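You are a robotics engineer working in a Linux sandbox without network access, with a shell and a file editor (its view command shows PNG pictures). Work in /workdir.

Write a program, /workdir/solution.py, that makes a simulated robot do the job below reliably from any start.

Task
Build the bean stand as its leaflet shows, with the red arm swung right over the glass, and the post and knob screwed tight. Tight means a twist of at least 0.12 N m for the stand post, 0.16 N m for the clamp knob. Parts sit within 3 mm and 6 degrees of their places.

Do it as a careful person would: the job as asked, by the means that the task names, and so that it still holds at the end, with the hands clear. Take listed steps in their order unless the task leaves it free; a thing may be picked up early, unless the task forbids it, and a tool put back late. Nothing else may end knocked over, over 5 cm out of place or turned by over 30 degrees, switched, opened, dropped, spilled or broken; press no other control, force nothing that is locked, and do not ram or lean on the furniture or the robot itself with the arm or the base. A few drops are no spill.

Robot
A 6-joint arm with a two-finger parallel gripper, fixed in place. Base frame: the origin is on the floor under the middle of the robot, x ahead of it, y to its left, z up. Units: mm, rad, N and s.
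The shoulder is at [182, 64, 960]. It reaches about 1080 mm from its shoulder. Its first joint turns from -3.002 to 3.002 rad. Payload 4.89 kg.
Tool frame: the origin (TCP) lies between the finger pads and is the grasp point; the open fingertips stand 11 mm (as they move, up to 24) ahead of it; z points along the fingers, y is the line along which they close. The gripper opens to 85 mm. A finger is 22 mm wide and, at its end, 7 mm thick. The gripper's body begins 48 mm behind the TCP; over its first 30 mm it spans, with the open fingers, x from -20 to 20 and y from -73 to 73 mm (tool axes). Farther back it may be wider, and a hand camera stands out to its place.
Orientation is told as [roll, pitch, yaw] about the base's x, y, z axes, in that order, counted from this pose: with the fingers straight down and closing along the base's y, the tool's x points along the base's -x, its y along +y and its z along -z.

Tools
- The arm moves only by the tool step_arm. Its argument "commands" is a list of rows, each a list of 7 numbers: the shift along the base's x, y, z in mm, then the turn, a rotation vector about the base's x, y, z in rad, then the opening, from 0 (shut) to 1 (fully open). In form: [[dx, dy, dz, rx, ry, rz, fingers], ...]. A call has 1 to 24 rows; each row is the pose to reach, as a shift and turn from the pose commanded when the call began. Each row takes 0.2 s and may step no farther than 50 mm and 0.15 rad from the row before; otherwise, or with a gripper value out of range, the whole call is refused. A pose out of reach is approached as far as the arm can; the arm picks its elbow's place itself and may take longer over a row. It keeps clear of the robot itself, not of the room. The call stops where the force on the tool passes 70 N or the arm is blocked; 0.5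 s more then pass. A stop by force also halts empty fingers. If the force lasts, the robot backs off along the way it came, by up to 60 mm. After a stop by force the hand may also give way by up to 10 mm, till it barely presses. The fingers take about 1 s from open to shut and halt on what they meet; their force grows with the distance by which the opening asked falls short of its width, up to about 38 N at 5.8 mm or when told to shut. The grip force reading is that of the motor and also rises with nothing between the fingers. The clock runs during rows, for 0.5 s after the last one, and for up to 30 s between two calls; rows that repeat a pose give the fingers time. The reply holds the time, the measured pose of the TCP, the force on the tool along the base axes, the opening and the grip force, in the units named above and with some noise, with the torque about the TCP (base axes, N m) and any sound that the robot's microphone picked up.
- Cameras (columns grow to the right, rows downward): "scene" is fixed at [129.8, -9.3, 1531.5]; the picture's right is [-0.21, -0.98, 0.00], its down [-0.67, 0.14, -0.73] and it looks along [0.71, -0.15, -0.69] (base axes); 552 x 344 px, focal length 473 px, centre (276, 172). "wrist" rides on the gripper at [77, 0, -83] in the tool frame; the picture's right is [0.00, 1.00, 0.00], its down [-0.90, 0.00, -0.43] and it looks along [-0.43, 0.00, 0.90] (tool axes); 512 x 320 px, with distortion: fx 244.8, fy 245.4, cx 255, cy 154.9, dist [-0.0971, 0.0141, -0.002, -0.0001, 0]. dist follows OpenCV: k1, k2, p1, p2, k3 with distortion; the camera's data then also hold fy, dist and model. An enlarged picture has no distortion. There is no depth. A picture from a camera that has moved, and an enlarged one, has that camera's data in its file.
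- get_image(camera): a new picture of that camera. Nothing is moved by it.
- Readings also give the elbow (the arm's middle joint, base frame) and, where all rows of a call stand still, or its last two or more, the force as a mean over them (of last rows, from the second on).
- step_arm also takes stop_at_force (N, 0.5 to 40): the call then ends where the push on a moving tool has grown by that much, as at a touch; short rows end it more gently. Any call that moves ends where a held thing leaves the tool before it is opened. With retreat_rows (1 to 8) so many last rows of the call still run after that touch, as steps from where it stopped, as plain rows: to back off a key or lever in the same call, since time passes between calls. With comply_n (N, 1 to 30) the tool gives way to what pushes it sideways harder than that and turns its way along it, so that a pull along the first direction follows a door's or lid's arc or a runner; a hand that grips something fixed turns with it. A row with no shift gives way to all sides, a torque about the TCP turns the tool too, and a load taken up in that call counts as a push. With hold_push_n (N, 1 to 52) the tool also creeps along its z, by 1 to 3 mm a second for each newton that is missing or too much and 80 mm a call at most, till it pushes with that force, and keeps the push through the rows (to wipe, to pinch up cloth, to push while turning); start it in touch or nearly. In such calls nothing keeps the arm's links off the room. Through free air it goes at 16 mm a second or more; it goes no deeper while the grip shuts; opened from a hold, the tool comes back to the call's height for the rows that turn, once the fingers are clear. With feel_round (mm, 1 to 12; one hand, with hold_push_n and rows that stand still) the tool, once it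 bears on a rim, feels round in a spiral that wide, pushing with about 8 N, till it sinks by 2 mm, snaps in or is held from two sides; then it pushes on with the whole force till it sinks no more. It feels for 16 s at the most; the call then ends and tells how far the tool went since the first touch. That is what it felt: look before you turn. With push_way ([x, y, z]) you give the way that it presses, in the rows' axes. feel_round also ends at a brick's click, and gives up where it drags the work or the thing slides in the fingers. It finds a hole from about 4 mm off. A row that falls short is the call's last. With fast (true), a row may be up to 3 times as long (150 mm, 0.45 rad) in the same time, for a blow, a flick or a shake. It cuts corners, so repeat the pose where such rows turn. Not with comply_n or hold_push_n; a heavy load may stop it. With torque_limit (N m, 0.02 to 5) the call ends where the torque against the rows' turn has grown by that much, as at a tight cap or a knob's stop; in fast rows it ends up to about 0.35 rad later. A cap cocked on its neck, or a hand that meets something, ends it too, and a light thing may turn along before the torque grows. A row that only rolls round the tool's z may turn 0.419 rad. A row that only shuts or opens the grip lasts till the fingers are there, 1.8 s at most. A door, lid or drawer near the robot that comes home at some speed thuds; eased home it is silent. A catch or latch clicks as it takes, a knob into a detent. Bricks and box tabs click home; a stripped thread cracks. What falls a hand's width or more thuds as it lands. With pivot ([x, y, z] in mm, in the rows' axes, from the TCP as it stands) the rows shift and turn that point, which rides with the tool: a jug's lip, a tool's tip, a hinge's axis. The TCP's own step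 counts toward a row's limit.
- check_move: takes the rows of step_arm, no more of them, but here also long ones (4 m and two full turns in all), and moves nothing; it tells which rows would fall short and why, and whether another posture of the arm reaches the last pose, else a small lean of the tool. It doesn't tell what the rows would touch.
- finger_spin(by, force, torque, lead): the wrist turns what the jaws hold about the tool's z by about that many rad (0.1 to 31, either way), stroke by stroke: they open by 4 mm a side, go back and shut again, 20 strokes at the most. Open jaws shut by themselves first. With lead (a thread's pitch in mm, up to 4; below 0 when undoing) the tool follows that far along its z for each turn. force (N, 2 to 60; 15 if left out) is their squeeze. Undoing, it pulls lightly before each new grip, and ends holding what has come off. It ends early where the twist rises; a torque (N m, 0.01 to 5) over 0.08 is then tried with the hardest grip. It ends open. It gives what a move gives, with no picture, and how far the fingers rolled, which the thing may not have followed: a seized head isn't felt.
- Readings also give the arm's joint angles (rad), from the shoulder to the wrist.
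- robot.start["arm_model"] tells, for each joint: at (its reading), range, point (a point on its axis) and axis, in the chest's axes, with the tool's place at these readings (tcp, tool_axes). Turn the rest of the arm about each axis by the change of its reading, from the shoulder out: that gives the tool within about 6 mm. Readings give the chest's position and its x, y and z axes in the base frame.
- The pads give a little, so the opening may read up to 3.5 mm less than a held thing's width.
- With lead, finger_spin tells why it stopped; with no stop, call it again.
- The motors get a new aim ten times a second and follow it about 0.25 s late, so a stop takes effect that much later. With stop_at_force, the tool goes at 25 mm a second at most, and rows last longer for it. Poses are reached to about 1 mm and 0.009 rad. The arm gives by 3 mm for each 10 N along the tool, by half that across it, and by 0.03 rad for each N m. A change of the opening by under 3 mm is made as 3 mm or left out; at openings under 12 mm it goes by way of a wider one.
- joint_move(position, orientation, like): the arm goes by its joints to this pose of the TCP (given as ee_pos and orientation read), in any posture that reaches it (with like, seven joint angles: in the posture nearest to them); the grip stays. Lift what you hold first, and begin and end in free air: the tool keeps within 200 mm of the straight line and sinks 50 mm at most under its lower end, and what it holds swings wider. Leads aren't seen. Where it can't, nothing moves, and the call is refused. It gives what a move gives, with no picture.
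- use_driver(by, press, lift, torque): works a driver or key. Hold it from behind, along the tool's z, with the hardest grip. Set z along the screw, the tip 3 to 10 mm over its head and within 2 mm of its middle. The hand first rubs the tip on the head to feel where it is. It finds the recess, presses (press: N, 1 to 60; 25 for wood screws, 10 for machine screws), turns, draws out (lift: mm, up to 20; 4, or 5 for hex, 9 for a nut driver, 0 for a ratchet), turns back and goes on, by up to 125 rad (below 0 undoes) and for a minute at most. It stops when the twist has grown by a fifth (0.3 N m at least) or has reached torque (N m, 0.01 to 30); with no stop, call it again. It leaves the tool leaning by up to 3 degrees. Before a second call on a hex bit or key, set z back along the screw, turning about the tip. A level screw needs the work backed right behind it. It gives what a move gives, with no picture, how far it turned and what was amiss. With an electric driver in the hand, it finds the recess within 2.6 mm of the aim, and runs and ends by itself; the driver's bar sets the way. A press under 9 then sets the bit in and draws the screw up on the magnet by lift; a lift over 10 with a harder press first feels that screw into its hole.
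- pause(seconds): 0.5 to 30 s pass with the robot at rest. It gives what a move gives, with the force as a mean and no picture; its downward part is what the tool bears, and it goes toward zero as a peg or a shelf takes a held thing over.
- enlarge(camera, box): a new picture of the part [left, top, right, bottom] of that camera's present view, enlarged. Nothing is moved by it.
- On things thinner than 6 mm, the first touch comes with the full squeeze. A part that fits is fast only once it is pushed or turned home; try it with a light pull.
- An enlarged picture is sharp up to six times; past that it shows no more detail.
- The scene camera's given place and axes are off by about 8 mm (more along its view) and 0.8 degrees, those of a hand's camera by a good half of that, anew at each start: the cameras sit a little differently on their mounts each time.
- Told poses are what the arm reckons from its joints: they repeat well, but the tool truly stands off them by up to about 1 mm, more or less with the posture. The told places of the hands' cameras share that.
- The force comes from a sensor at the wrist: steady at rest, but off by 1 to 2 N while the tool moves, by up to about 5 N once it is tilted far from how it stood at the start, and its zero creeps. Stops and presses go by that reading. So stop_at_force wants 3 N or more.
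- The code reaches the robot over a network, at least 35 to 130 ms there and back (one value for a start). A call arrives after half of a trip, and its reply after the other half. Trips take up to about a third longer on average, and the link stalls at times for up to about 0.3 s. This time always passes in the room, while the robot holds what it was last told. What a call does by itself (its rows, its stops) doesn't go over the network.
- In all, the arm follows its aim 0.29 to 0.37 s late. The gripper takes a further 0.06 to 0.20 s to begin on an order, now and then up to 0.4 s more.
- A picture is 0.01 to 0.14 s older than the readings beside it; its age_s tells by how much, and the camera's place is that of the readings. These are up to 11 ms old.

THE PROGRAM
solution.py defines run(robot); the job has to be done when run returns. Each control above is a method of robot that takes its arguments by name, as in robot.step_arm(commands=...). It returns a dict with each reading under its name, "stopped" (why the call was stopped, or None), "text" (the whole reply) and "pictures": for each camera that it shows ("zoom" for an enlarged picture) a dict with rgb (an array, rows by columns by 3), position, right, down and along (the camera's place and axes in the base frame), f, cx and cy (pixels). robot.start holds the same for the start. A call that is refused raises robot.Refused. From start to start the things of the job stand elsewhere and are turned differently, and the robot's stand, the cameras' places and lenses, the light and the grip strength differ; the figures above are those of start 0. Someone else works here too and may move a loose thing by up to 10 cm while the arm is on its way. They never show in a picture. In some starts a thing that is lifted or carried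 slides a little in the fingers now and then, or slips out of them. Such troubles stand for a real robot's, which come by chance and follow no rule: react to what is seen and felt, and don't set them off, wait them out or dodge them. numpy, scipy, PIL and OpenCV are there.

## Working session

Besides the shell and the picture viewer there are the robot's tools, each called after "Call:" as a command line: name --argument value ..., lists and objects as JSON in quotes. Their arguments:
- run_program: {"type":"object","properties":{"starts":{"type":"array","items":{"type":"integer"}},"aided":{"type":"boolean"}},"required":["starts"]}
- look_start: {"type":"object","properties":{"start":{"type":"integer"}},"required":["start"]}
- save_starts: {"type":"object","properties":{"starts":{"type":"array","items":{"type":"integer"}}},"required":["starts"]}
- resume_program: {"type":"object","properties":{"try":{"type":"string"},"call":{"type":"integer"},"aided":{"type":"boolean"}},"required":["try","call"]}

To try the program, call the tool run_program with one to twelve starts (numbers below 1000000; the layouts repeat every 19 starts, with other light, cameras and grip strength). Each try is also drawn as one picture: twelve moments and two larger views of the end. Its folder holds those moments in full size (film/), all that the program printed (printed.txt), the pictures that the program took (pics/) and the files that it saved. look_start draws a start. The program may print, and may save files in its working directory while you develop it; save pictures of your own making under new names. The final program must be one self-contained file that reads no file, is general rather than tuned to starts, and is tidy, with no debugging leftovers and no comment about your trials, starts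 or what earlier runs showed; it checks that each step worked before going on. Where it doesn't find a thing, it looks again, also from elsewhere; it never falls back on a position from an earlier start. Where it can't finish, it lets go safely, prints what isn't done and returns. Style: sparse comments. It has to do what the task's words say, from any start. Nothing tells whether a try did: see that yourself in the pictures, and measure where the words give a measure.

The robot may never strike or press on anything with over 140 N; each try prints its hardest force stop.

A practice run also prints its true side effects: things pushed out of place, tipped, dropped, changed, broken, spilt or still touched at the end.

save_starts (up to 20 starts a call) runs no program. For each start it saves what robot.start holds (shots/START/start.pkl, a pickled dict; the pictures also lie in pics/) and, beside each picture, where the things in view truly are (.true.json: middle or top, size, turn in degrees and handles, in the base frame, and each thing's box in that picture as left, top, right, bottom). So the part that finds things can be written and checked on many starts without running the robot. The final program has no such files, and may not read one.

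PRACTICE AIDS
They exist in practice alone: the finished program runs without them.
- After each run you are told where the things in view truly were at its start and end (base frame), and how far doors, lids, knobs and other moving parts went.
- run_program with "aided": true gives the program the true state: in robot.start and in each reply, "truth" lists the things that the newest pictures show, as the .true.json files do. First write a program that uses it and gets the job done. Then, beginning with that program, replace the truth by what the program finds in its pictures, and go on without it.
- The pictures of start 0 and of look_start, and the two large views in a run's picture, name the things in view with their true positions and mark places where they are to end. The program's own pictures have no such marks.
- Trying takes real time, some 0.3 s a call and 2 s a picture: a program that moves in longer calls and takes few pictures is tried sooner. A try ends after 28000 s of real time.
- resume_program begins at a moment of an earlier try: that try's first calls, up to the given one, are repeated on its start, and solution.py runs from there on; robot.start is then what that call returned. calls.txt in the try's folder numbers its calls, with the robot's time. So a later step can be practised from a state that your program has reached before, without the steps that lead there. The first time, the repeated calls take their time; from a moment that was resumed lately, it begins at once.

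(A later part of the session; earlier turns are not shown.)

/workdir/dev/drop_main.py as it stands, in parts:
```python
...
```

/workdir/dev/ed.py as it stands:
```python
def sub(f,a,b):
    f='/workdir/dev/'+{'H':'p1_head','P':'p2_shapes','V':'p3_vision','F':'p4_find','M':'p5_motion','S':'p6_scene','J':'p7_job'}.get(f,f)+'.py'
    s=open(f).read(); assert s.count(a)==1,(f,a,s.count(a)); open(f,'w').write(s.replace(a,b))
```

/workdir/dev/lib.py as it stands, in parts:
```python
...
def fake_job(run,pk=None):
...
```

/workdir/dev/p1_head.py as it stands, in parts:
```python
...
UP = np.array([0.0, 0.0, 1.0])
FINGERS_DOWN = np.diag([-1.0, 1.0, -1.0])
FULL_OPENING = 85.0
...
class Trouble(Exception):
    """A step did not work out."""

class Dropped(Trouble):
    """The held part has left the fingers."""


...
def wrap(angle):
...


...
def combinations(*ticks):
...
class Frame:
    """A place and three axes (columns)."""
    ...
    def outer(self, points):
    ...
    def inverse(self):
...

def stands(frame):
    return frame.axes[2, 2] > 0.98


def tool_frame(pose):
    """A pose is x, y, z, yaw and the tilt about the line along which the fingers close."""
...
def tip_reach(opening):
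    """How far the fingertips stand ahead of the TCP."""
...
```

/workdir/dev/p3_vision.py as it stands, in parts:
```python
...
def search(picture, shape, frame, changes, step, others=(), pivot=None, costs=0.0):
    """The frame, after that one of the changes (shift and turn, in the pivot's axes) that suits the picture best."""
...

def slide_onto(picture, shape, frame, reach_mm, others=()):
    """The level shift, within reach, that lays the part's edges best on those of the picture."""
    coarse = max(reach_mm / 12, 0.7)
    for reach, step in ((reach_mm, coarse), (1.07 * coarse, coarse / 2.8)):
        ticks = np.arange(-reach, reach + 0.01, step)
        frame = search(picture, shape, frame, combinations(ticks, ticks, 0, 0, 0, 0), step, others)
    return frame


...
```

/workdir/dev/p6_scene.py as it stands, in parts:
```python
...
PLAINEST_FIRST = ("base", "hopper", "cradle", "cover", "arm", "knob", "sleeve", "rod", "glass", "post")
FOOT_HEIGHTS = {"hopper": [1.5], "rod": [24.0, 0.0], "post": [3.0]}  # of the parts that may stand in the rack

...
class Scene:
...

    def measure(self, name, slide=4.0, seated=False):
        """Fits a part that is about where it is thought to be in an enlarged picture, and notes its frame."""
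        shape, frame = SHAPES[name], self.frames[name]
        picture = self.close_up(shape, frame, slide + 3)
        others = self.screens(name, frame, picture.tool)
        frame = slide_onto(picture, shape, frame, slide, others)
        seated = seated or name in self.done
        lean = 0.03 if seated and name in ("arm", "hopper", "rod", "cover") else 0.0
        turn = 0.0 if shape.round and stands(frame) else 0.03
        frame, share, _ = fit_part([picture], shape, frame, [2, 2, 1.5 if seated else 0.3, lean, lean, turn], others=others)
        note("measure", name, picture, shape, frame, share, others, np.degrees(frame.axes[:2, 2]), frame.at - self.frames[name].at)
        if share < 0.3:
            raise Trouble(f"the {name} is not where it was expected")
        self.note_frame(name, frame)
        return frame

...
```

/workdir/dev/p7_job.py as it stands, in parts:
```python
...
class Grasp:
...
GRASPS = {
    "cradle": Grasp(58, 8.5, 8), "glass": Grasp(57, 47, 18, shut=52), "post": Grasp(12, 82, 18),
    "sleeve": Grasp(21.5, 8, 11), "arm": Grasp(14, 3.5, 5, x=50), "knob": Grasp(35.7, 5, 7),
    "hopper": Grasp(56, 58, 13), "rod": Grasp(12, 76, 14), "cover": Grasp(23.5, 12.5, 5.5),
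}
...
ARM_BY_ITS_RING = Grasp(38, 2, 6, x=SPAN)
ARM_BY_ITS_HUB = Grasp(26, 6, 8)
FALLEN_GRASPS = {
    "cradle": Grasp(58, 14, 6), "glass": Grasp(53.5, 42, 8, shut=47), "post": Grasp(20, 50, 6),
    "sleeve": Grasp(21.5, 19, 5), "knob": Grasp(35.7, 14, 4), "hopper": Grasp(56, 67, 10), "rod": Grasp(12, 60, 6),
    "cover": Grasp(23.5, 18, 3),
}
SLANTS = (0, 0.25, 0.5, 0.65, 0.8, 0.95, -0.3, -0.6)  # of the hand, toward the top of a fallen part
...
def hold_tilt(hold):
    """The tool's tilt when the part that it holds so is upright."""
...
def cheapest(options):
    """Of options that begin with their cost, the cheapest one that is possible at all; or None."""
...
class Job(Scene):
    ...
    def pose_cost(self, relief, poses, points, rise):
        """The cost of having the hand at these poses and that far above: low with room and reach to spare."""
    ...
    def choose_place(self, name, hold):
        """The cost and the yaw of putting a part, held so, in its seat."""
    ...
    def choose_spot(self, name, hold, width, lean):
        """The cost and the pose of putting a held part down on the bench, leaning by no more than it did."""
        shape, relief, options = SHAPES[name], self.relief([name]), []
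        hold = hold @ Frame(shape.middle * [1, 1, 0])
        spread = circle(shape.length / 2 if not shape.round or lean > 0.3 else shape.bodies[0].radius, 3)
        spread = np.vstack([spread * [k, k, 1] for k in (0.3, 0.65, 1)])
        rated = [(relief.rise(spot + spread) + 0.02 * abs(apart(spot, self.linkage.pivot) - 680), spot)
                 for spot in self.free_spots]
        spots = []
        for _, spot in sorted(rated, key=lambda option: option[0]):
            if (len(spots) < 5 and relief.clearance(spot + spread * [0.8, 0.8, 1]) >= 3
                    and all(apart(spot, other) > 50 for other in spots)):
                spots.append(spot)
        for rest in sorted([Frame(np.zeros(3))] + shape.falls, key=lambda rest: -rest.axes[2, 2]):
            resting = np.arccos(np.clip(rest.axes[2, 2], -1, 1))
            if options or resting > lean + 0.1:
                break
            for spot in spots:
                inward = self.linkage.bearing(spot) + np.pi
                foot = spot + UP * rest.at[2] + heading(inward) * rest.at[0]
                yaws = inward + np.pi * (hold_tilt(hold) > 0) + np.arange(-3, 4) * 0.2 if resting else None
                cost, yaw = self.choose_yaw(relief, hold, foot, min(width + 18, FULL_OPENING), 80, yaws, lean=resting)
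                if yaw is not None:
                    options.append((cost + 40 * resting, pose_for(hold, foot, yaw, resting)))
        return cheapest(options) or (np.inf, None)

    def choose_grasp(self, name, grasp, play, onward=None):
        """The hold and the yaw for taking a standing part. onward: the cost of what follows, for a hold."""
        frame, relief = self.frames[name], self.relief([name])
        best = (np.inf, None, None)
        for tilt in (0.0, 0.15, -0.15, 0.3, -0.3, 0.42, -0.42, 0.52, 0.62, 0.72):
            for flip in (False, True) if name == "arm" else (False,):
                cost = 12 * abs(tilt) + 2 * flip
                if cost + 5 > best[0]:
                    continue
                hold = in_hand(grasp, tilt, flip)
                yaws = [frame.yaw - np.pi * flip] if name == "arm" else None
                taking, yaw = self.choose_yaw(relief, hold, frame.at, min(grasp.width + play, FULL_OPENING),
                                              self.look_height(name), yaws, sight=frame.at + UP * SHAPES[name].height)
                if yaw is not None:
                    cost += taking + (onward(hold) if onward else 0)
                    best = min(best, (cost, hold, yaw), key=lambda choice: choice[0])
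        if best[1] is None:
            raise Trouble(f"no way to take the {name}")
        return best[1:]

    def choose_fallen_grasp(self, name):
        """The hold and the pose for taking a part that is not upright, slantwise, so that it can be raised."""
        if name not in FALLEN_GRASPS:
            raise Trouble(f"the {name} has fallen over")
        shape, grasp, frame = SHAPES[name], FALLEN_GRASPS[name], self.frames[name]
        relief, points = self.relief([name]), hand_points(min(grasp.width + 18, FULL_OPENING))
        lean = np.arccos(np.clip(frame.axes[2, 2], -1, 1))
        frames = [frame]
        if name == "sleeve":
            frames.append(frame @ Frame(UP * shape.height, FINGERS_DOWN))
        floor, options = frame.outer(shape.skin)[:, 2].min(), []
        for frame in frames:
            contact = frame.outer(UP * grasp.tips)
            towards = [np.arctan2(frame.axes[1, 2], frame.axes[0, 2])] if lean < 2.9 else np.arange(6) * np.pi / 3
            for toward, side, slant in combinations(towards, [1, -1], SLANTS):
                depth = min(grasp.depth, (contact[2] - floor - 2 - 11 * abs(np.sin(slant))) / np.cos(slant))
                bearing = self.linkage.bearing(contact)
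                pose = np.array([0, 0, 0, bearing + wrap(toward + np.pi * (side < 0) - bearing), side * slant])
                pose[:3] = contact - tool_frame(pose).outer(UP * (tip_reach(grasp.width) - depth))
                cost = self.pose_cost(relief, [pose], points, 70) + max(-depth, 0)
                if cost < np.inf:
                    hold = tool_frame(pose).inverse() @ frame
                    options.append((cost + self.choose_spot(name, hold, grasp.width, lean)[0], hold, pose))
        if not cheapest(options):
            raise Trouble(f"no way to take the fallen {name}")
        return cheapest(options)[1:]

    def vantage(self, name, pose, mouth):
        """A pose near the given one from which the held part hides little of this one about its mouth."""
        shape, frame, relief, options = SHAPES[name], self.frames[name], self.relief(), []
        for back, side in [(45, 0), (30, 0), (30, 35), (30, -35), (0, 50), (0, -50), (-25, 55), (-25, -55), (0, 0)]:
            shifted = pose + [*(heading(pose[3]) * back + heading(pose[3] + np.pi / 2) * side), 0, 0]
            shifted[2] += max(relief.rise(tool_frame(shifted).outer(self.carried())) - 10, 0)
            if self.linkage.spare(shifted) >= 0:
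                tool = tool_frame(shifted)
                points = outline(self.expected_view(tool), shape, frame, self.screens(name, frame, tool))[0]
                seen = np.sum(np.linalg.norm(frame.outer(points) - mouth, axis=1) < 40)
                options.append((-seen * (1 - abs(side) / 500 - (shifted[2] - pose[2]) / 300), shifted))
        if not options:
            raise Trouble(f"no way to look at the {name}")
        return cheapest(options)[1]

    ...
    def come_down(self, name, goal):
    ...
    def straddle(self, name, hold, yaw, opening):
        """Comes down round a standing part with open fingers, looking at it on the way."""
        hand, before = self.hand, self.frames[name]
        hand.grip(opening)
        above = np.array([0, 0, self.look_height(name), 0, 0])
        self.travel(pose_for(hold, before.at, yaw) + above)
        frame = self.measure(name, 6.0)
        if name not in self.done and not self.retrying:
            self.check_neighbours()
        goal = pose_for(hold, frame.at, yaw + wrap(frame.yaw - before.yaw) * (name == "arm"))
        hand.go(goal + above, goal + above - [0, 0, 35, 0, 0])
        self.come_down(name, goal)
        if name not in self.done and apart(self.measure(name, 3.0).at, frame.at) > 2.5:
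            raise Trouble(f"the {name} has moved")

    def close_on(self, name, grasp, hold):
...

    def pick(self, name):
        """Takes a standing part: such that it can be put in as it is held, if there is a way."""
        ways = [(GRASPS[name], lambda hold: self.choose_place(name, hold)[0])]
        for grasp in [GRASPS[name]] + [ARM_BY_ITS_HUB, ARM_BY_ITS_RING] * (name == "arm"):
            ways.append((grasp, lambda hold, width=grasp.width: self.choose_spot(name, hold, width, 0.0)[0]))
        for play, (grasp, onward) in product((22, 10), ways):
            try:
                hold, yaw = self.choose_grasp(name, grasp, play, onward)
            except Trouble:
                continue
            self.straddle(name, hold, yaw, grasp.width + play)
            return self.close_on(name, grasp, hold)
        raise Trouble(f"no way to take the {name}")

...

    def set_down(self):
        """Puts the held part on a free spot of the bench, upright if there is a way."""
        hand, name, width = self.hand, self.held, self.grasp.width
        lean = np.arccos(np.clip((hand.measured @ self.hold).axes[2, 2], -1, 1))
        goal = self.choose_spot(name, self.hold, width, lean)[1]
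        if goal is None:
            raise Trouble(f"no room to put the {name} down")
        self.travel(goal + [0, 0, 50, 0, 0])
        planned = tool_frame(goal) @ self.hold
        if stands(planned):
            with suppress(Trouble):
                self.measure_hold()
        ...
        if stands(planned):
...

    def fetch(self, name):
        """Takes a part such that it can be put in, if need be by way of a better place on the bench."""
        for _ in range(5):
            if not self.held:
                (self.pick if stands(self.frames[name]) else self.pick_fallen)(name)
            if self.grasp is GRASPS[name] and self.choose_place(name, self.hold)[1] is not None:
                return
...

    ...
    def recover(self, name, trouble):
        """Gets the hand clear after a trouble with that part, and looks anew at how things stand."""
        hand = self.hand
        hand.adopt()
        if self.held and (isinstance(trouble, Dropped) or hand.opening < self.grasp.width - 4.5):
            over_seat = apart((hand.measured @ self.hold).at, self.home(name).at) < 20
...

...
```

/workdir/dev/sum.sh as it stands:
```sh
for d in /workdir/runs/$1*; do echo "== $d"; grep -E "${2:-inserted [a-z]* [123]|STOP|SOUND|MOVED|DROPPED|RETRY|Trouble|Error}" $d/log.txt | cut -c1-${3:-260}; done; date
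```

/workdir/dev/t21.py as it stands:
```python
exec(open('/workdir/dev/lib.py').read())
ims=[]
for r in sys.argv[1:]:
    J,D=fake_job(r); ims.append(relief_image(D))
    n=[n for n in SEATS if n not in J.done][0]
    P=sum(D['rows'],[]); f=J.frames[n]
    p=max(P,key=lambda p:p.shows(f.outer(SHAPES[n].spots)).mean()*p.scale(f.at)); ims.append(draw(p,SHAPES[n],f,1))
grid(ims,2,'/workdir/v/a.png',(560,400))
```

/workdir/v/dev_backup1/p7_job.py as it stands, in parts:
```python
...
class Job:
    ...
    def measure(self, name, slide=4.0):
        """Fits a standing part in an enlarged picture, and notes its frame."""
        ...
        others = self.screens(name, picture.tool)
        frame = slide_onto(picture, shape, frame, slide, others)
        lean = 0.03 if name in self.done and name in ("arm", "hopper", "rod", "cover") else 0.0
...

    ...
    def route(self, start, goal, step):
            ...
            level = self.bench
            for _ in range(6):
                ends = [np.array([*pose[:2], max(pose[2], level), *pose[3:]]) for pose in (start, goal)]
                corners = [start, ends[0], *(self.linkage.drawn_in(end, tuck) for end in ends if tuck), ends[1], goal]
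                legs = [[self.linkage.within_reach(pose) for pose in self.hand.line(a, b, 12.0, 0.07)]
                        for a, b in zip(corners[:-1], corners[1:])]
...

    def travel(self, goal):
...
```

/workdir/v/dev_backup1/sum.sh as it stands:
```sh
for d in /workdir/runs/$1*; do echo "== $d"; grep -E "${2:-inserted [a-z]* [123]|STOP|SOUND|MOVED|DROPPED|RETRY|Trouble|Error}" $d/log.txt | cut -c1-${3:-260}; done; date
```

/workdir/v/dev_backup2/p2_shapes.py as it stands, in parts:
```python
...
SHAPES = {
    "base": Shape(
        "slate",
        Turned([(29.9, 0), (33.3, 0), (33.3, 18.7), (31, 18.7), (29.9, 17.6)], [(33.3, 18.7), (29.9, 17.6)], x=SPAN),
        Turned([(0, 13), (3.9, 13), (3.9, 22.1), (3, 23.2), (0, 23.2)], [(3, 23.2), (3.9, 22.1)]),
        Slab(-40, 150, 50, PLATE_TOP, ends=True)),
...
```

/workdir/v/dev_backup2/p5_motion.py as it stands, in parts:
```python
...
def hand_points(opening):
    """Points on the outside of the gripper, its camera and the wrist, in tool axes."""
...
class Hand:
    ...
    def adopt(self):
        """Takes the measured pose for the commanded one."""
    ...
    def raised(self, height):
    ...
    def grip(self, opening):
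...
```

View /workdir/v/a.png

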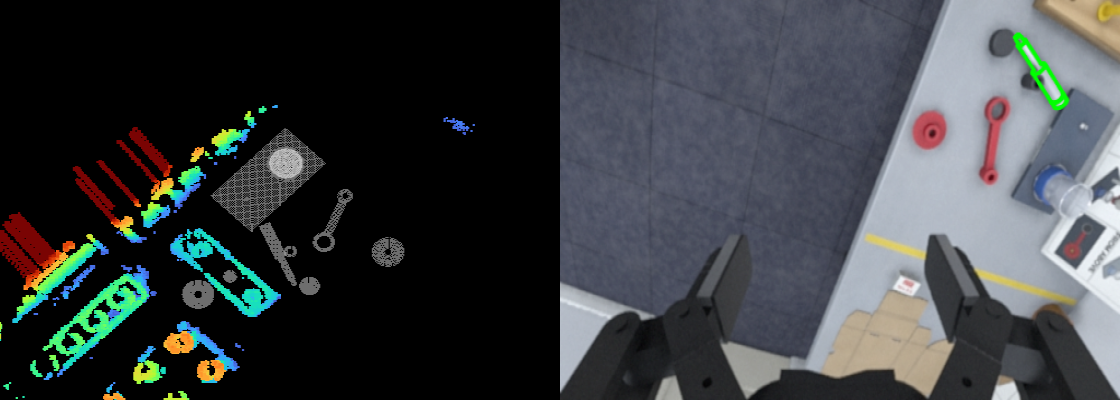

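```bash
cd /workdir; python3 - <<'E'
exec(open('dev/ed.py').read())
sub('J','''    "cradle": Grasp(58, 14, 6), "glass": Grasp(53.5, 42, 8, shut=47), "post": Grasp(20, 50, 6),
    "sleeve": Grasp(21.5, 19, 5), "knob": Grasp(35.7, 14, 4), "hopper": Grasp(56, 67, 10), "rod": Grasp(12, 60, 6),
    "cover": Grasp(23.5, 18, 3),
''','''    "cradle": [Grasp(58, 14, 6)], "glass": [Grasp(53.5, 42, 8, shut=47)], "sleeve": [Grasp(21.5, 19, 5)],
    "post": [Grasp(20, 50, 6), Grasp(20, 24, 6), Grasp(12, 88, 5)], "knob": [Grasp(35.7, 14, 4)],
    "hopper": [Grasp(56, 67, 10)], "rod": [Grasp(12, 60, 6), Grasp(12, 36, 6), Grasp(12, 86, 6)],
    "cover": [Grasp(23.5, 18, 3)],
''')
a=open('dev/p7_job.py').read()
i=a.index('    def choose_fallen_grasp'); j=a.index('    def vantage')
new='''    def choose_fallen_grasp(self, name, play):
        """The grasp, hold and pose for taking a part that is not upright, slantwise, so that it can be raised."""
        shape, frames, relief = SHAPES[name], [self.frames[name]], self.relief([name])
        lean, floor, options = leaning(frames[0]), frames[0].outer(shape.skin)[:, 2].min(), []
        if name == "sleeve":
            frames.append(frames[0] @ Frame(UP * shape.height, FINGERS_DOWN))
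        for frame, grasp in product(frames, FALLEN_GRASPS.get(name, [])):
            contact, points = frame.outer(UP * grasp.tips), hand_points(min(grasp.width + play, FULL_OPENING))
            bearing = self.linkage.bearing(contact)
            towards = [np.arctan2(frame.axes[1, 2], frame.axes[0, 2])] if lean < 2.9 else np.arange(6) * np.pi / 3
            for toward, side, slant in combinations(towards, [1, -1], SLANTS):
                depth = min(grasp.depth, (contact[2] - floor - 2 - 11 * abs(np.sin(slant))) / np.cos(slant))
                pose = np.array([0, 0, 0, bearing + wrap(toward + np.pi * (side < 0) - bearing), side * slant])
                pose[:3] = contact - tool_frame(pose).outer(UP * (tip_reach(grasp.width) - depth))
                cost = self.pose_cost(relief, [pose], points, 70) + max(-depth, 0)
                if cost < np.inf:
                    hold = tool_frame(pose).inverse() @ frame
                    options.append((cost + self.choose_spot(name, hold, grasp.width, lean)[0], grasp, hold, pose))
        if not cheapest(options):
            raise NoWay(f"no way to take the fallen {name}")
        return cheapest(options)[1:]

'''
a=a[:i]+new+a[j:]
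i=a.index('    def pick(self'); j=a.index('    def set_down')
new='''    def pick_standing(self, name, play):
        """Takes a part such that it can be put in as it is held, or else such that it can be put down."""
        ways = [(GRASPS[name], lambda hold: self.choose_place(name, hold)[0])] * (SEATS[name].on in ("base", *self.done))
        for grasp in [GRASPS[name]] + [ARM_BY_ITS_HUB, ARM_BY_ITS_RING] * (name == "arm"):
            ways.append((grasp, lambda hold, width=grasp.width: self.choose_spot(name, hold, width, 0.0)[0]))
        for grasp, onward in ways:
            with suppress(NoWay):
                hold, yaw = self.choose_grasp(name, grasp, play, onward)
                self.straddle(name, hold, yaw, grasp.width + play)
                return self.close_on(name, grasp, hold)
        raise NoWay(f"no way to take the {name}")

    def pick_fallen(self, name, play):
        grasp, hold, goal = self.choose_fallen_grasp(name, play)
        self.hand.grip(grasp.width + play)
        self.travel(goal + [0, 0, 70, 0, 0])
        self.come_down(name, goal)
        self.close_on(name, grasp, hold)

    def pick(self, name):
        """Takes a part with the fingers opened wide, or narrowly if room is short. Returns whether there was a way."""
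        for play in (22, 10):
            with suppress(NoWay):
                (self.pick_standing if stands(self.frames[name]) else self.pick_fallen)(name, play)
                return True
        return False

    def pick_neighbour(self, name):
        """Takes a loose part that is in the way of this one. Returns whether there was one to take."""
        skin = cKDTree(self.frames[name].outer(SHAPES[name].skin))
        gaps = {other: skin.query(self.frames[other].outer(SHAPES[other].spots))[0].min()
                for other in SEATS if other not in (name, *self.done)}
        return any(self.pick(other) for other in sorted(gaps, key=gaps.get) if gaps[other] < 35)

'''
open('dev/p7_job.py','w').write(a[:i]+new+a[j:])
sub('J','''            raise Trouble(f"no way to take the {name}")
        return best[1:]''','''            raise NoWay(f"no way to take the {name}")
        return best[1:]''')
sub('H','''class Dropped(Trouble):''','''class NoWay(Trouble):
    """A part is out of reach, or hemmed in."""


class Dropped(Trouble):''')
sub('H','''def stands(frame):
    return frame.axes[2, 2] > 0.98
''','''def leaning(frame):
    return np.arccos(np.clip(frame.axes[2, 2], -1, 1))


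def stands(frame):
    return leaning(frame) < 0.2
''')
sub('J','''        for _ in range(5):
            if not self.held:
                (self.pick if stands(self.frames[name]) else self.pick_fallen)(name)
''','''        for _ in range(6):
            if not (self.held or self.pick(name) or self.pick_neighbour(name)):
                raise NoWay(f"no way to take the {name}")
''')
sub('J','''        lean = np.arccos(np.clip((hand.measured @ self.hold).axes[2, 2], -1, 1))
        goal = self.choose_spot(name, self.hold, width, lean)[1]''','''        goal = self.choose_spot(name, self.hold, width, leaning(hand.measured @ self.hold))[1]''')
sub('J','''key=lambda rest: -rest.axes[2, 2]):
            resting = np.arccos(np.clip(rest.axes[2, 2], -1, 1))
''','''key=leaning):
            resting = leaning(rest)
''')
sub('J','''        hand = self.hand
        hand.adopt()
        if self.held and (isinstance''','''        hand, name = self.hand, self.held or name
        hand.adopt()
        if self.held and (isinstance''')
sub('S','''{"hopper": [1.5], ''','''{"hopper": [0.0, 6.0], ''')
sub('V','''def slide_onto(picture, shape, frame, reach_mm, others=()):
    """The level shift, within reach, that lays the part's edges best on those of the picture."""
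    coarse = max(reach_mm / 12, 0.7)
    for reach, step in ((reach_mm, coarse), (1.07 * coarse, coarse / 2.8)):
        ticks = np.arange(-reach, reach + 0.01, step)
        frame = search(picture, shape, frame, combinations(ticks, ticks, 0, 0, 0, 0), step, others)
''','''def slide_onto(picture, shape, frame, reach_mm, others=(), lifts=0):
    """The level shift within reach, after one of the lifts, that lays the part's edges best on the picture's."""
    coarse = max(reach_mm / 12, 0.7)
    for reach, step, ups in ((reach_mm, coarse, lifts), (1.07 * coarse, coarse / 2.8, 0)):
        ticks = np.arange(-reach, reach + 0.01, step)
        frame = search(picture, shape, frame, combinations(ticks, ticks, ups, 0, 0, 0), step, others)
''')
sub('S','''    def measure(self, name, slide=4.0, seated=False):''','''    def measure(self, name, slide=4.0, seated=False, lifts=0):''')
sub('S','''slide_onto(picture, shape, frame, slide, others)''','''slide_onto(picture, shape, frame, slide, others, lifts)''')
sub('J','''        frame = self.measure(name, 6.0)
''','''        frame = self.measure(name, 6.0, lifts=np.arange(-6, 7, 2) if name == "hopper" else 0)
''')
E
cat > dev/t23.py <<'E'
exec(open('/workdir/dev/lib.py').read())
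J,D=fake_job(sys.argv[1],*sys.argv[3:]); n=sys.argv[2]
J.straddle=lambda *a: print('straddle',a[0],hold_tilt(a[1]),a[2:]); J.close_on=lambda *a: print(a[0],a[1],hold_tilt(a[2]))
J.hand.grip=lambda *a:0; J.travel=print; J.come_down=print
print(J.pick(n), J.pick_neighbour(n)); print(time.process_time())
E
python3 dev/t23.py 031_start43 post; sed -i 's/^SEED, SHARE = .*/SEED, SHARE = 3, 0.45/; s/^DROPS = .*/DROPS = ["cradle", "glass", "post", "post", "sleeve", "arm", "knob", "hopper", "hopper", "rod", "cover"]/' dev/drop_main.py; sh dev/mk.sh drop_main
```

```text
straddle sleeve 0.30000000000000004 (np.float64(1.9174738737842527), 43.5)
sleeve Grasp(width=21.5, tips=8, depth=11, x=0.0, shut=0.0) 0.30000000000000004
False True
4.164270616
```

Call:
run_program --starts '[45,46,48,49]' --aided true

```text
start 45: the program ran to its end; ended at 650 s after 325 calls; force stops 0; side effects: none; picture: runs/032_start45/film.png
truly, at the start (base frame, mm): stand base middle [861.0, 149.0, 741.0], turned -46.0 degrees; glass cradle middle [878.0, -156.0, 742.0], turned 116.0 degrees; measuring glass middle [943.0, -73.0, 763.0], turned 11.0 degrees; spacer sleeve middle [828.0, -97.0, 745.0], turned 45.0 degrees; swing arm middle [767.0, 36.0, 741.0], turned 112.0 degrees; bean hopper middle [575.0, 110.0, 772.0], turned -13.0 degrees; stopper rod middle [684.0, 175.0, 806.0], turned -45.0 degrees; hopper cover middle [1033.0, -10.0, 742.0], turned 100.0 degrees; stand post middle [643.0, 134.0, 800.0], turned -45.0 degrees; clamp knob middle [677.0, -23.0, 741.0], turned 82.0 degrees
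truly, at the end (base frame, mm): stand base middle [861.0, 149.0, 741.0], turned -46.0 degrees; glass cradle middle [892.0, 116.0, 756.0], turned -157.0 degrees; measuring glass middle [892.0, 115.0, 781.0], turned 23.0 degrees; spacer sleeve middle [828.0, -97.0, 745.0], turned 45.0 degrees; swing arm middle [767.0, 36.0, 741.0], turned 112.0 degrees; bean hopper middle [575.0, 110.0, 772.0], turned -13.0 degrees; stopper rod middle [684.0, 175.0, 806.0], turned -45.0 degrees; hopper cover middle [1033.0, -10.0, 742.0], turned 100.0 degrees; stand post middle [939.0, 155.0, 740.0], turned -138.0 degrees; clamp knob middle [677.0, -23.0, 741.0], turned 82.0 degrees; bean stand leaflet middle [1044.0, 217.0, 863.0], turned -47.0 degrees
truly, parts that move: brown mailer left inner wall turns from 90 (shut) to 0 (open) degrees: 0 at the start, 0 to 0 on the way, 0 at the end; brown mailer left wall top turns from 90 (shut) to 0 (open) degrees: 0 at the start, 0 to 0 on the way, 0 at the end; brown mailer left outer wall turns from 90 (shut) to 0 (open) degrees: -0 at the start, -0 to -0 on the way, -0 at the end; brown mailer left back ear turns from 90 (shut) to 0 (open) degrees: 0 at the start, 0 to 0 on the way, 0 at the end; brown mailer left front ear turns from 90 (shut) to 0 (open) degrees: -0 at the start, -0 to -0 on the way, -0 at the end
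Trouble: the part slipped out of the fingers.
Trouble: no way to take the post.
Trouble: no way to take the post.
Trouble: no way to take the post.
Trouble: no way to take the post.
Stopped: no way to take the post. Not done: fitting the post, screwing the post tight, fitting the sleeve, fitting the arm, fitting the knob, clamping the arm over the glass, fitting the hopper, fitting the rod, fitting the cover, checking the whole.

start 46: the program ran to its end; ended at 1385 s after 683 calls; force stops 0; side effects: none; picture: runs/032_start46/film.png
truly, at the start (base frame, mm): stand base middle [752.0, 150.0, 741.0], turned -53.0 degrees; glass cradle middle [970.0, -49.0, 742.0], turned -31.0 degrees; measuring glass middle [871.0, -65.0, 763.0], turned 133.0 degrees; spacer sleeve middle [566.0, 107.0, 745.0], turned -89.0 degrees; swing arm middle [712.0, 7.0, 741.0], turned -73.0 degrees; bean hopper middle [535.0, 262.0, 772.0], turned 5.0 degrees; stopper rod middle [578.0, 211.0, 806.0], turned -45.0 degrees; hopper cover middle [674.0, -107.0, 742.0], turned -171.0 degrees; stand post middle [537.0, 170.0, 800.0], turned -45.0 degrees; clamp knob middle [608.0, -28.0, 741.0], turned -172.0 degrees; blue bulb adapter middle [387.0, 243.0, 777.0], turned -45.0 degrees; green bulb adapter middle [443.0, 299.0, 777.0], turned -45.0 degrees; red bulb middle [326.0, 303.0, 772.0], turned -45.0 degrees; blue bulb middle [383.0, 360.0, 772.0], turned -45.0 degrees; dome night light middle [265.0, 364.0, 773.0], turned -45.0 degrees; yellow bulb adapter middle [322.0, 421.0, 777.0], turned -45.0 degrees
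truly, at the end (base frame, mm): stand base middle [751.0, 151.0, 741.0], turned -53.0 degrees; glass cradle middle [779.0, 115.0, 756.0], turned -51.0 degrees; measuring glass middle [779.0, 115.0, 781.0], turned 145.0 degrees; spacer sleeve middle [719.0, 194.0, 830.0], turned -32.0 degrees; swing arm middle [750.0, 152.0, 855.0], turned -53.0 degrees; bean hopper middle [682.0, 241.0, 763.0], turned -52.0 degrees; stopper rod middle [578.0, 211.0, 806.0], turned -45.0 degrees; hopper cover middle [674.0, -107.0, 742.0], turned -171.0 degrees; stand post middle [718.0, 194.0, 810.0], turned -59.0 degrees; clamp knob middle [718.0, 194.0, 878.0], turned -152.0 degrees; bean stand leaflet middle [862.0, 319.0, 863.0], turned -49.0 degrees; green bulb adapter middle [443.0, 299.0, 777.0], turned -45.0 degrees; blue bulb adapter middle [387.0, 243.0, 777.0], turned -45.0 degrees; blue bulb middle [383.0, 360.0, 772.0], turned -45.0 degrees
truly, parts that move: brown mailer left inner wall turns from 90 (shut) to 0 (open) degrees: 0 at the start, 0 to 0 on the way, 0 at the end; brown mailer left wall top turns from 90 (shut) to 0 (open) degrees: 0 at the start, 0 to 0 on the way, 0 at the end; brown mailer left front ear turns from 90 (shut) to 0 (open) degrees: -0 at the start, -0 to -0 on the way, -0 at the end; brown mailer left outer wall turns from 90 (shut) to 0 (open) degrees: -0 at the start, -0 to -0 on the way, -0 at the end; brown mailer left back ear turns from 90 (shut) to 0 (open) degrees: 0 at the start, 0 to 0 on the way, 0 at the end; brown mailer left lid wing turns from 90 (shut) to 0 (open) degrees: 0 at the start, 0 to 0 on the way, 0 at the end
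Trouble: the part slipped out of the fingers.
Trouble: the cradle is not where it was expected.
Trouble: the part slipped out of the fingers.
Trouble: no way to take the hopper.
Trouble: no way to take the hopper.
Trouble: no way to take the hopper.
Trouble: no way to take the hopper.
Stopped: no way to take the hopper. Not done: fitting the hopper, fitting the rod, fitting the cover, checking the whole.

start 48: the program ran to its end; ended at 1382 s after 751 calls; force stops 0; side effects: none; picture: runs/032_start48/film.png
truly, at the start (base frame, mm): stand base middle [911.0, -59.0, 741.0], turned -46.0 degrees; glass cradle middle [997.0, -252.0, 742.0], turned -117.0 degrees; measuring glass middle [897.0, -190.0, 763.0], turned 51.0 degrees; spacer sleeve middle [891.0, -276.0, 745.0], turned 66.0 degrees; swing arm middle [776.0, -111.0, 741.0], turned -58.0 degrees; bean hopper middle [610.0, -60.0, 772.0], turned -106.0 degrees; stopper rod middle [684.0, 34.0, 806.0], turned -45.0 degrees; hopper cover middle [786.0, -289.0, 742.0], turned -111.0 degrees; stand post middle [643.0, -7.0, 800.0], turned -45.0 degrees; clamp knob middle [703.0, -154.0, 741.0], turned -168.0 degrees; yellow bulb adapter middle [428.0, 244.0, 777.0], turned -45.0 degrees; blue bulb middle [489.0, 183.0, 772.0], turned -45.0 degrees; dome night light middle [371.0, 187.0, 773.0], turned -45.0 degrees; red bulb middle [432.0, 127.0, 772.0], turned -45.0 degrees; green bulb adapter middle [549.0, 122.0, 777.0], turned -45.0 degrees; blue bulb adapter middle [493.0, 66.0, 777.0], turned -45.0 degrees
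truly, at the end (base frame, mm): stand base middle [911.0, -59.0, 741.0], turned -46.0 degrees; glass cradle middle [943.0, -91.0, 756.0], turned -64.0 degrees; measuring glass middle [943.0, -91.0, 781.0], turned 58.0 degrees; spacer sleeve middle [873.0, -19.0, 830.0], turned 85.0 degrees; swing arm middle [910.0, -58.0, 854.0], turned -46.0 degrees; bean hopper middle [610.0, -60.0, 772.0], turned -106.0 degrees; stopper rod middle [684.0, 34.0, 806.0], turned -45.0 degrees; hopper cover middle [785.0, -290.0, 742.0], turned -111.0 degrees; stand post middle [873.0, -20.0, 810.0], turned -10.0 degrees; clamp knob middle [820.0, -271.0, 746.0], turned 153.0 degrees; fuse box middle [990.0, -382.0, 739.0], turned 39.0 degrees; lens box middle [1071.0, -310.0, 739.0], turned 45.0 degrees
truly, parts that move: brown mailer left inner wall turns from 90 (shut) to 0 (open) degrees: 0 at the start, 0 to 0 on the way, 0 at the end; brown mailer left wall top turns from 90 (shut) to 0 (open) degrees: 0 at the start, 0 to 0 on the way, 0 at the end; brown mailer left back ear turns from 90 (shut) to 0 (open) degrees: 0 at the start, 0 to 0 on the way, 0 at the end; brown mailer left outer wall turns from 90 (shut) to 0 (open) degrees: -0 at the start, -0 to -0 on the way, -0 at the end; brown mailer left front ear turns from 90 (shut) to 0 (open) degrees: -0 at the start, -0 to -0 on the way, -0 at the end; brown mailer front wall turns from 90 (shut) to 0 (open) degrees: 0 at the start, 0 to 0 on the way, 0 at the end; brown mailer left lid wing turns from 90 (shut) to 0 (open) degrees: 0 at the start, 0 to 0 on the way, 0 at the end
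Trouble: the part slipped out of the fingers.
Trouble: the part slipped out of the fingers.
Trouble: the part slipped out of the fingers.
Trouble: the part slipped out of the fingers.
Trouble: the fingers missed the knob.
Trouble: the knob cannot be found.
Trouble: no way to take the knob.
Trouble: no way to take the knob.
Stopped: no way to take the knob. Not done: fitting the knob, clamping the arm over the glass, fitting the hopper, fitting the rod, fitting the cover, checking the whole.

start 49: the program ran to its end; ended at 1896 s after 966 calls; force stops 0; side effects: none; picture: runs/032_start49/film.png
truly, at the start (base frame, mm): stand base middle [825.0, 231.0, 741.0], turned -68.0 degrees; glass cradle middle [808.0, -52.0, 742.0], turned -149.0 degrees; measuring glass middle [943.0, 94.0, 763.0], turned 133.0 degrees; spacer sleeve middle [575.0, 310.0, 745.0], turned 45.0 degrees; swing arm middle [700.0, 105.0, 741.0], turned 50.0 degrees; bean hopper middle [699.0, 427.0, 772.0], turned 124.0 degrees; stopper rod middle [649.0, 281.0, 806.0], turned -45.0 degrees; hopper cover middle [853.0, 36.0, 742.0], turned -33.0 degrees; stand post middle [608.0, 240.0, 800.0], turned -45.0 degrees; clamp knob middle [756.0, 20.0, 741.0], turned 134.0 degrees; yellow bulb adapter middle [392.0, 491.0, 777.0], turned -45.0 degrees; dome night light middle [336.0, 435.0, 773.0], turned -45.0 degrees; blue bulb middle [453.0, 431.0, 772.0], turned -45.0 degrees; red bulb middle [397.0, 374.0, 772.0], turned -45.0 degrees; green bulb adapter middle [514.0, 370.0, 777.0], turned -45.0 degrees; blue bulb adapter middle [458.0, 313.0, 777.0], turned -45.0 degrees
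truly, at the end (base frame, mm): stand base middle [825.0, 231.0, 741.0], turned -68.0 degrees; glass cradle middle [841.0, 189.0, 756.0], turned -79.0 degrees; measuring glass middle [841.0, 188.0, 781.0], turned 147.0 degrees; spacer sleeve middle [804.0, 282.0, 830.0], turned 65.0 degrees; swing arm middle [824.0, 233.0, 855.0], turned -68.0 degrees; bean hopper middle [924.0, 169.0, 758.0], turned 90.0 degrees; stopper rod middle [649.0, 281.0, 806.0], turned -45.0 degrees; hopper cover middle [853.0, 36.0, 742.0], turned -33.0 degrees; stand post middle [804.0, 282.0, 810.0], turned -167.0 degrees; clamp knob middle [804.0, 282.0, 878.0], turned 161.0 degrees; bean stand leaflet middle [985.0, 356.0, 863.0], turned -45.0 degrees; lens box middle [1022.0, -67.0, 739.0], turned 43.0 degrees
truly, parts that move: brown mailer left inner wall turns from 90 (shut) to 0 (open) degrees: 0 at the start, 0 to 0 on the way, 0 at the end; brown mailer left outer wall turns from 90 (shut) to 0 (open) degrees: -0 at the start, -0 to -0 on the way, -0 at the end; brown mailer left front ear turns from 90 (shut) to 0 (open) degrees: -0 at the start, -0 to -0 on the way, -0 at the end; brown mailer left back ear turns from 90 (shut) to 0 (open) degrees: 0 at the start, 0 to 0 on the way, 0 at the end; brown mailer left lid wing turns from 90 (shut) to 0 (open) degrees: 0 at the start, 0 to 0 on the way, 0 at the end; brown mailer left wall top turns from 90 (shut) to 0 (open) degrees: 0 at the start, 0 to 0 on the way, 0 at the end
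Trouble: the part slipped out of the fingers.
Trouble: the post is not where it was expected.
Trouble: the fingers missed the post.
Trouble: the fingers missed the post.
Trouble: the part slipped out of the fingers.
Trouble: the part slipped out of the fingers.
Trouble: no way to take the hopper.
Trouble: no way to take the hopper.
Trouble: no way to take the hopper.
Trouble: no way to take the hopper.
Stopped: no way to take the hopper. Not done: fitting the hopper, fitting the rod, fitting the cover, checking the whole.
```

```bash
cd /workdir; sed -i 's/array//g' runs/032*/log.txt; sh dev/sum.sh 032 'STOP|DROPPED|RETRY|set down|inspected' 150 | grep -v "no way\|RETRY Dropped"; python3 dev/t21.py 032_start45 032_start46 032_start48 032_start49; python3 - <<'E'
import cv2,numpy as np
a=cv2.imread('/workdir/v/a.png'); h=a.shape[0]//2
b=np.hstack([a[:h],a[h:]]); cv2.imwrite('/workdir/v/a.png',cv2.resize(b,None,fx=.75,fy=.75,interpolation=cv2.INTER_AREA))
E
```

```text
== /workdir/runs/032_start45
DROPPED post from [867.92 191.79 873.9 ] [([939.0, 155.0, 740.0], [20.0, 20.0, 132.0], [728.0, 752.0])]
== /workdir/runs/032_start46
DROPPED cradle from [906.97  22.19 812.2 ] [([908.0, 18.0, 742.0], [58.0, 58.0, 24.0], [730.0, 754.0])]
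RETRY Trouble('the cradle is not where it was expected') 235.9 [908.37  18.31 820.02   0.64   0.  ] 
DROPPED hopper from [627.23 214.75 904.73] [([682.0, 241.0, 763.0], [56.0, 56.0, 85.0], [714.0, 812.0])]
== /workdir/runs/032_start48
DROPPED post from [712.52 -11.31 831.1 ] [([712.0, -13.0, 796.0], [20.0, 20.0, 132.0], [730.0, 862.0])]
DROPPED sleeve from [ 891.41 -275.28  819.04] [([891.0, -275.0, 745.0], [22.0, 21.0, 30.0], [730.0, 760.0])]
DROPPED arm from [747.92 -65.68 893.52] [([770.0, -111.0, 741.0], [132.0, 38.0, 22.0], [730.0, 752.0])]
DROPPED knob from [810.33 -89.95 894.05] [([820.0, -271.0, 746.0], [36.0, 36.0, 21.0], [726.0, 766.0])]
RETRY Trouble('the fingers missed the knob') 902.8 [1031.17 -312.61  763.36    0.     -0.65] 
RETRY Trouble('the knob cannot be found') 1179.7 [ 921.77 -256.33  851.4     1.98    0.  ] 
== /workdir/runs/032_start49
DROPPED post from [585.92 230.17 793.2 ] [([585.0, 230.0, 832.0], [20.0, 20.0, 132.0], [766.0, 898.0])]
RETRY Trouble('the post is not where it was expected') 327.0 [585.72 229.13 941.64   0.18   0.  ] 
RETRY Trouble('the fingers missed the post') 468.2 [588.76 231.51 852.71   0.7    0.52] 
RETRY Trouble('the fingers missed the post') 605.6 [588.47 231.07 855.33   0.7    0.42] 
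DROPPED knob from [681.1   98.87 813.35] [([681.0, 99.0, 741.0], [36.0, 36.0, 21.0], [730.0, 751.0])]
DROPPED hopper from [887.87 191.25 879.83] [([924.0, 169.0, 758.0], [56.0, 56.0, 85.0], [719.0, 796.0])]
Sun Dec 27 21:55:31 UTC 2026
```

View /workdir/v/a.png

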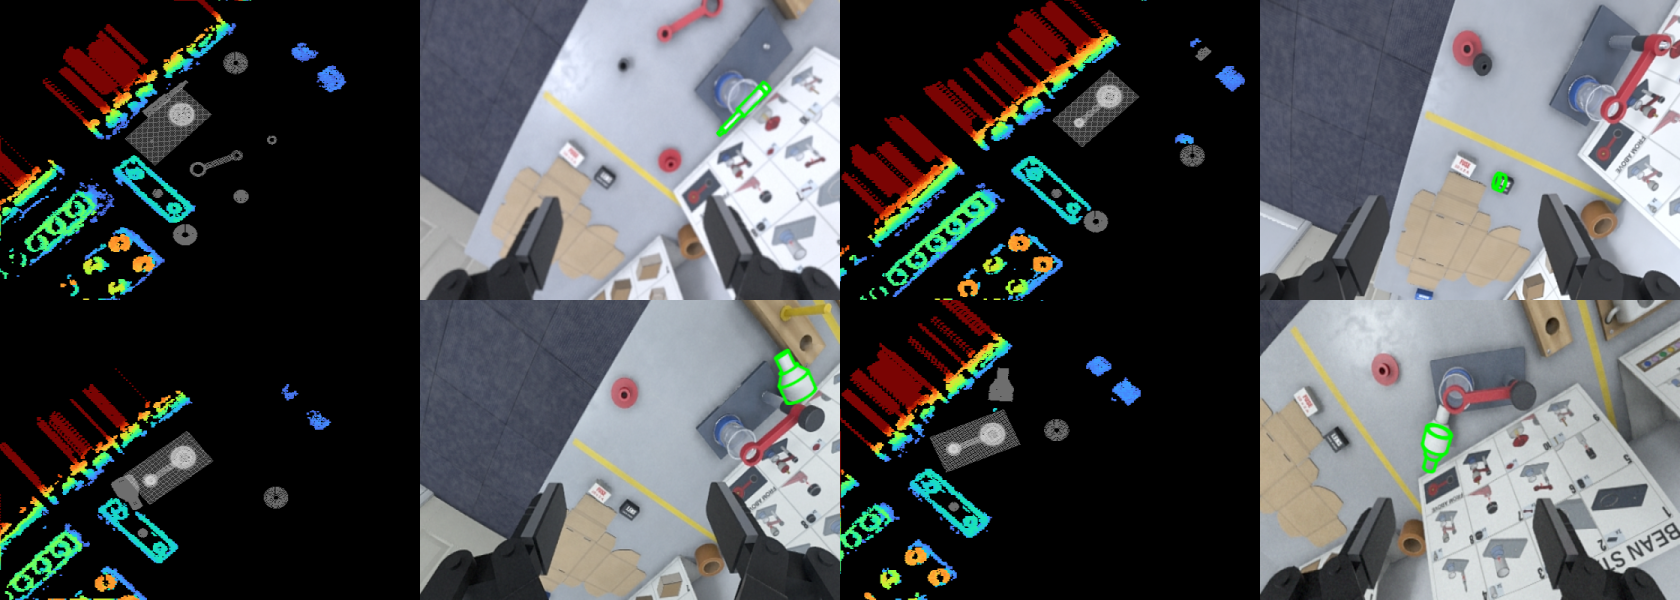

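```bash
cd /workdir; grep -E "close knob|RETRY|gripped knob|relocate knob" runs/032_start48/log.txt | cut -c1-170 | tail -34 | head -24; grep -B9 "cradle is not" runs/032_start46/log.txt | cut -c1-150; cat runs/0{29,30,31,32}*/log.txt | grep -E "^  \[[0-9]+\] close" | awk '{n=NF; if ($(n-1)>0) print $3, $(n-3), $(n-2), $(n-1), $n}' | sort -k1,1 -k2,2n | awk '{k=$1" "($5<10?"up":$5>170?"down":"side"); a[k]=a[k]" "$2} END{for(k in a) print k":"a[k]}' | sort | cut -c1-220
```

```text
  relocate knob [(0.56, ([ 819., -270.,  741.]), 0), (0.51, ([ 819., -270.,  741.]), 180), (0.29, ([1065., -299.,  741.]), 180), (0.29, ([1066., -308.,  741.]), 0), (0.27
  [94] close knob [1069.32 -298.88  750.14] 0.21 0.19 -23.27 179.54
  [95] close knob [1072.35 -300.85  728.57] 0.18 0.22 -32.98 0.0
  [96] close knob [1070.94 -299.62  748.46] 0.24 0.23 -16.67 177.44
  [97] close knob [1069.17 -308.48  742.93] 0.23 0.23 -17.42 90.13
  [98] close knob [1063.23 -300.85  754.87] 0.26 0.17 -10.93 90.37
  [99] close knob [1058.59 -289.5   743.67] 0.22 0.17 -24.79 91.75
RETRY Trouble('the knob cannot be found') 1179.7 [ 921.77 -256.33  851.4     1.98    0.  ] 
  relocate knob [(0.45, ([ 818., -271.,  741.]), 0), (0.38, ([ 817., -269.,  741.]), 180), (0.19, ([ 815., -259.,  748.]), 90), (0.13, ([915., -42., 762.]), 90), (0.09, (
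  [100] close knob [ 818.69 -271.69  734.78] 0.25 0.28 -15.81 0.0
  [101] close knob [ 818.68 -271.72  734.58] 0.25 0.31 -16.52 0.0
  [102] close knob [ 818.94 -271.2   757.09] 0.29 0.28 -2.55 177.1
  [103] close knob [ 811.6  -274.09  742.37] 0.2 0.21 -35.14 93.99
  [104] close knob [ 834.63 -266.36  746.89] 0.21 0.22 -27.21 90.49
  [105] close knob [ 810.43 -267.51  746.96] 0.17 0.15 -42.99 89.56
  [106] close knob [1068.73 -300.54  732.68] 0.2 0.16 -32.07 0.0
  [107] close knob [1060.66 -305.96  754.05] 0.27 0.18 -9.56 178.96
  [108] close knob [1049.86 -294.86  746.  ] 0.21 0.18 -30.75 88.18
  [109] close knob [1065.95 -305.23  746.62] 0.31 0.2 3.75 90.65
  [110] close knob [1066.65 -312.13  744.98] 0.21 0.19 -29.58 91.63
RETRY NoWay('no way to take the knob') 1273.9 [ 918.99 -265.92  857.17    1.97    0.  ] 
  relocate knob [(0.46, ([ 817., -270.,  741.]), 0), (0.38, ([ 819., -270.,  741.]), 180), (0.19, ([923., -46., 762.]), 90), (0.18, ([ 817., -262.,  748.]), 90), (0.15, (
  [111] close knob [ 818.64 -271.61  734.16] 0.24 0.27 -18.92 0.0
  [112] close knob [ 818.76 -271.62  733.98] 0.24 0.29 -17.27 0.0
  find sleeve [0.8] [ 0.   -0.3   0.94  0.  ]
  find rod [0.55 0.54 0.24] [ 0.8  -1.1   0.94  0.  ]
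  find glass [0.54 0.53] [-1.   -0.3   0.94 -0.  ]
  find post [0.54 0.54] [ 1.   -0.9  -0.06  0.  ]
  relocate cradle [(0.73, ([908.,  17., 743.]), 0), (0.67, ([908.,  17., 743.]), 180), (0.32, ([893.,  18., 760.]), 90), (0.08, ([884.,  26., 760.]), 
  [3] close cradle [908.37  18.31 731.49] 0.83 0.64 236.53 0.0
  [4] close cradle [908.37  18.31 731.49] 0.84 0.62 239.52 0.0
  [5] close cradle [908.28  18.26 756.4 ] 0.94 0.5 190.91 179.46
  [6] measure cradle [914.44  17.6  731.49] 0.05 [0. 0.] [ 6.06 -0.71  0.  ]
RETRY Trouble('the cradle is not where it was expected') 235.9 [908.37  18.31 820.02   0.64   0.  ] 
arm down: 0.34
arm up: 0.31 0.32 0.32 0.33 0.33 0.34 0.34 0.68 0.69 0.81 0.81 0.83 0.84 0.85 0.86 0.86 0.87 0.88 0.88
cover down: 0.38 0.39 0.41
cover up: 0.74 0.74 0.75 0.75 0.75 0.76 0.8 0.8
cradle down: 0.65 0.87 0.91 0.92 0.94
cradle up: 0.63 0.65 0.79 0.8 0.83 0.84 0.87 0.88 0.88 0.88
glass side: 0.31 0.33 0.33 0.35 0.37 0.37 0.38 0.38 0.41 0.42 0.43 0.43
glass up: 0.48 0.48 0.49 0.51
hopper side: 0.3 0.3 0.31 0.31 0.38 0.52 0.6 0.65 0.68 0.69 0.7 0.7 0.75 0.75
hopper up: 0.85 0.86 0.91 0.91 0.91 0.93
knob down: 0.31 0.39 0.4 0.41 0.45 0.52 0.55 0.57 0.59
knob side: 0.31 0.31 0.32
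knob up: 0.34 0.52 0.52 0.56 0.56 0.58 0.59 0.6 0.6 0.69 0.69 0.71 0.73 0.74 0.74 0.75 0.75
post side: 0.3 0.31 0.31 0.39 0.44 0.45 0.46 0.47 0.5 0.63 0.64 0.68 0.68 0.69 0.7
post up: 0.3 0.31 0.34 0.36 0.4 0.41 0.44 0.45 0.45 0.58 0.6 0.69 0.69 0.72 0.72 0.74 0.74 0.75 0.75
rod side: 0.39 0.86 0.87
rod up: 0.68 0.68 0.69 0.69
sleeve side: 0.32
sleeve up: 0.38 0.66 0.66 0.72 0.72 0.73 0.73 0.79 0.79 0.82 0.82 0.82 0.82 0.85 0.86 0.88 0.88
```

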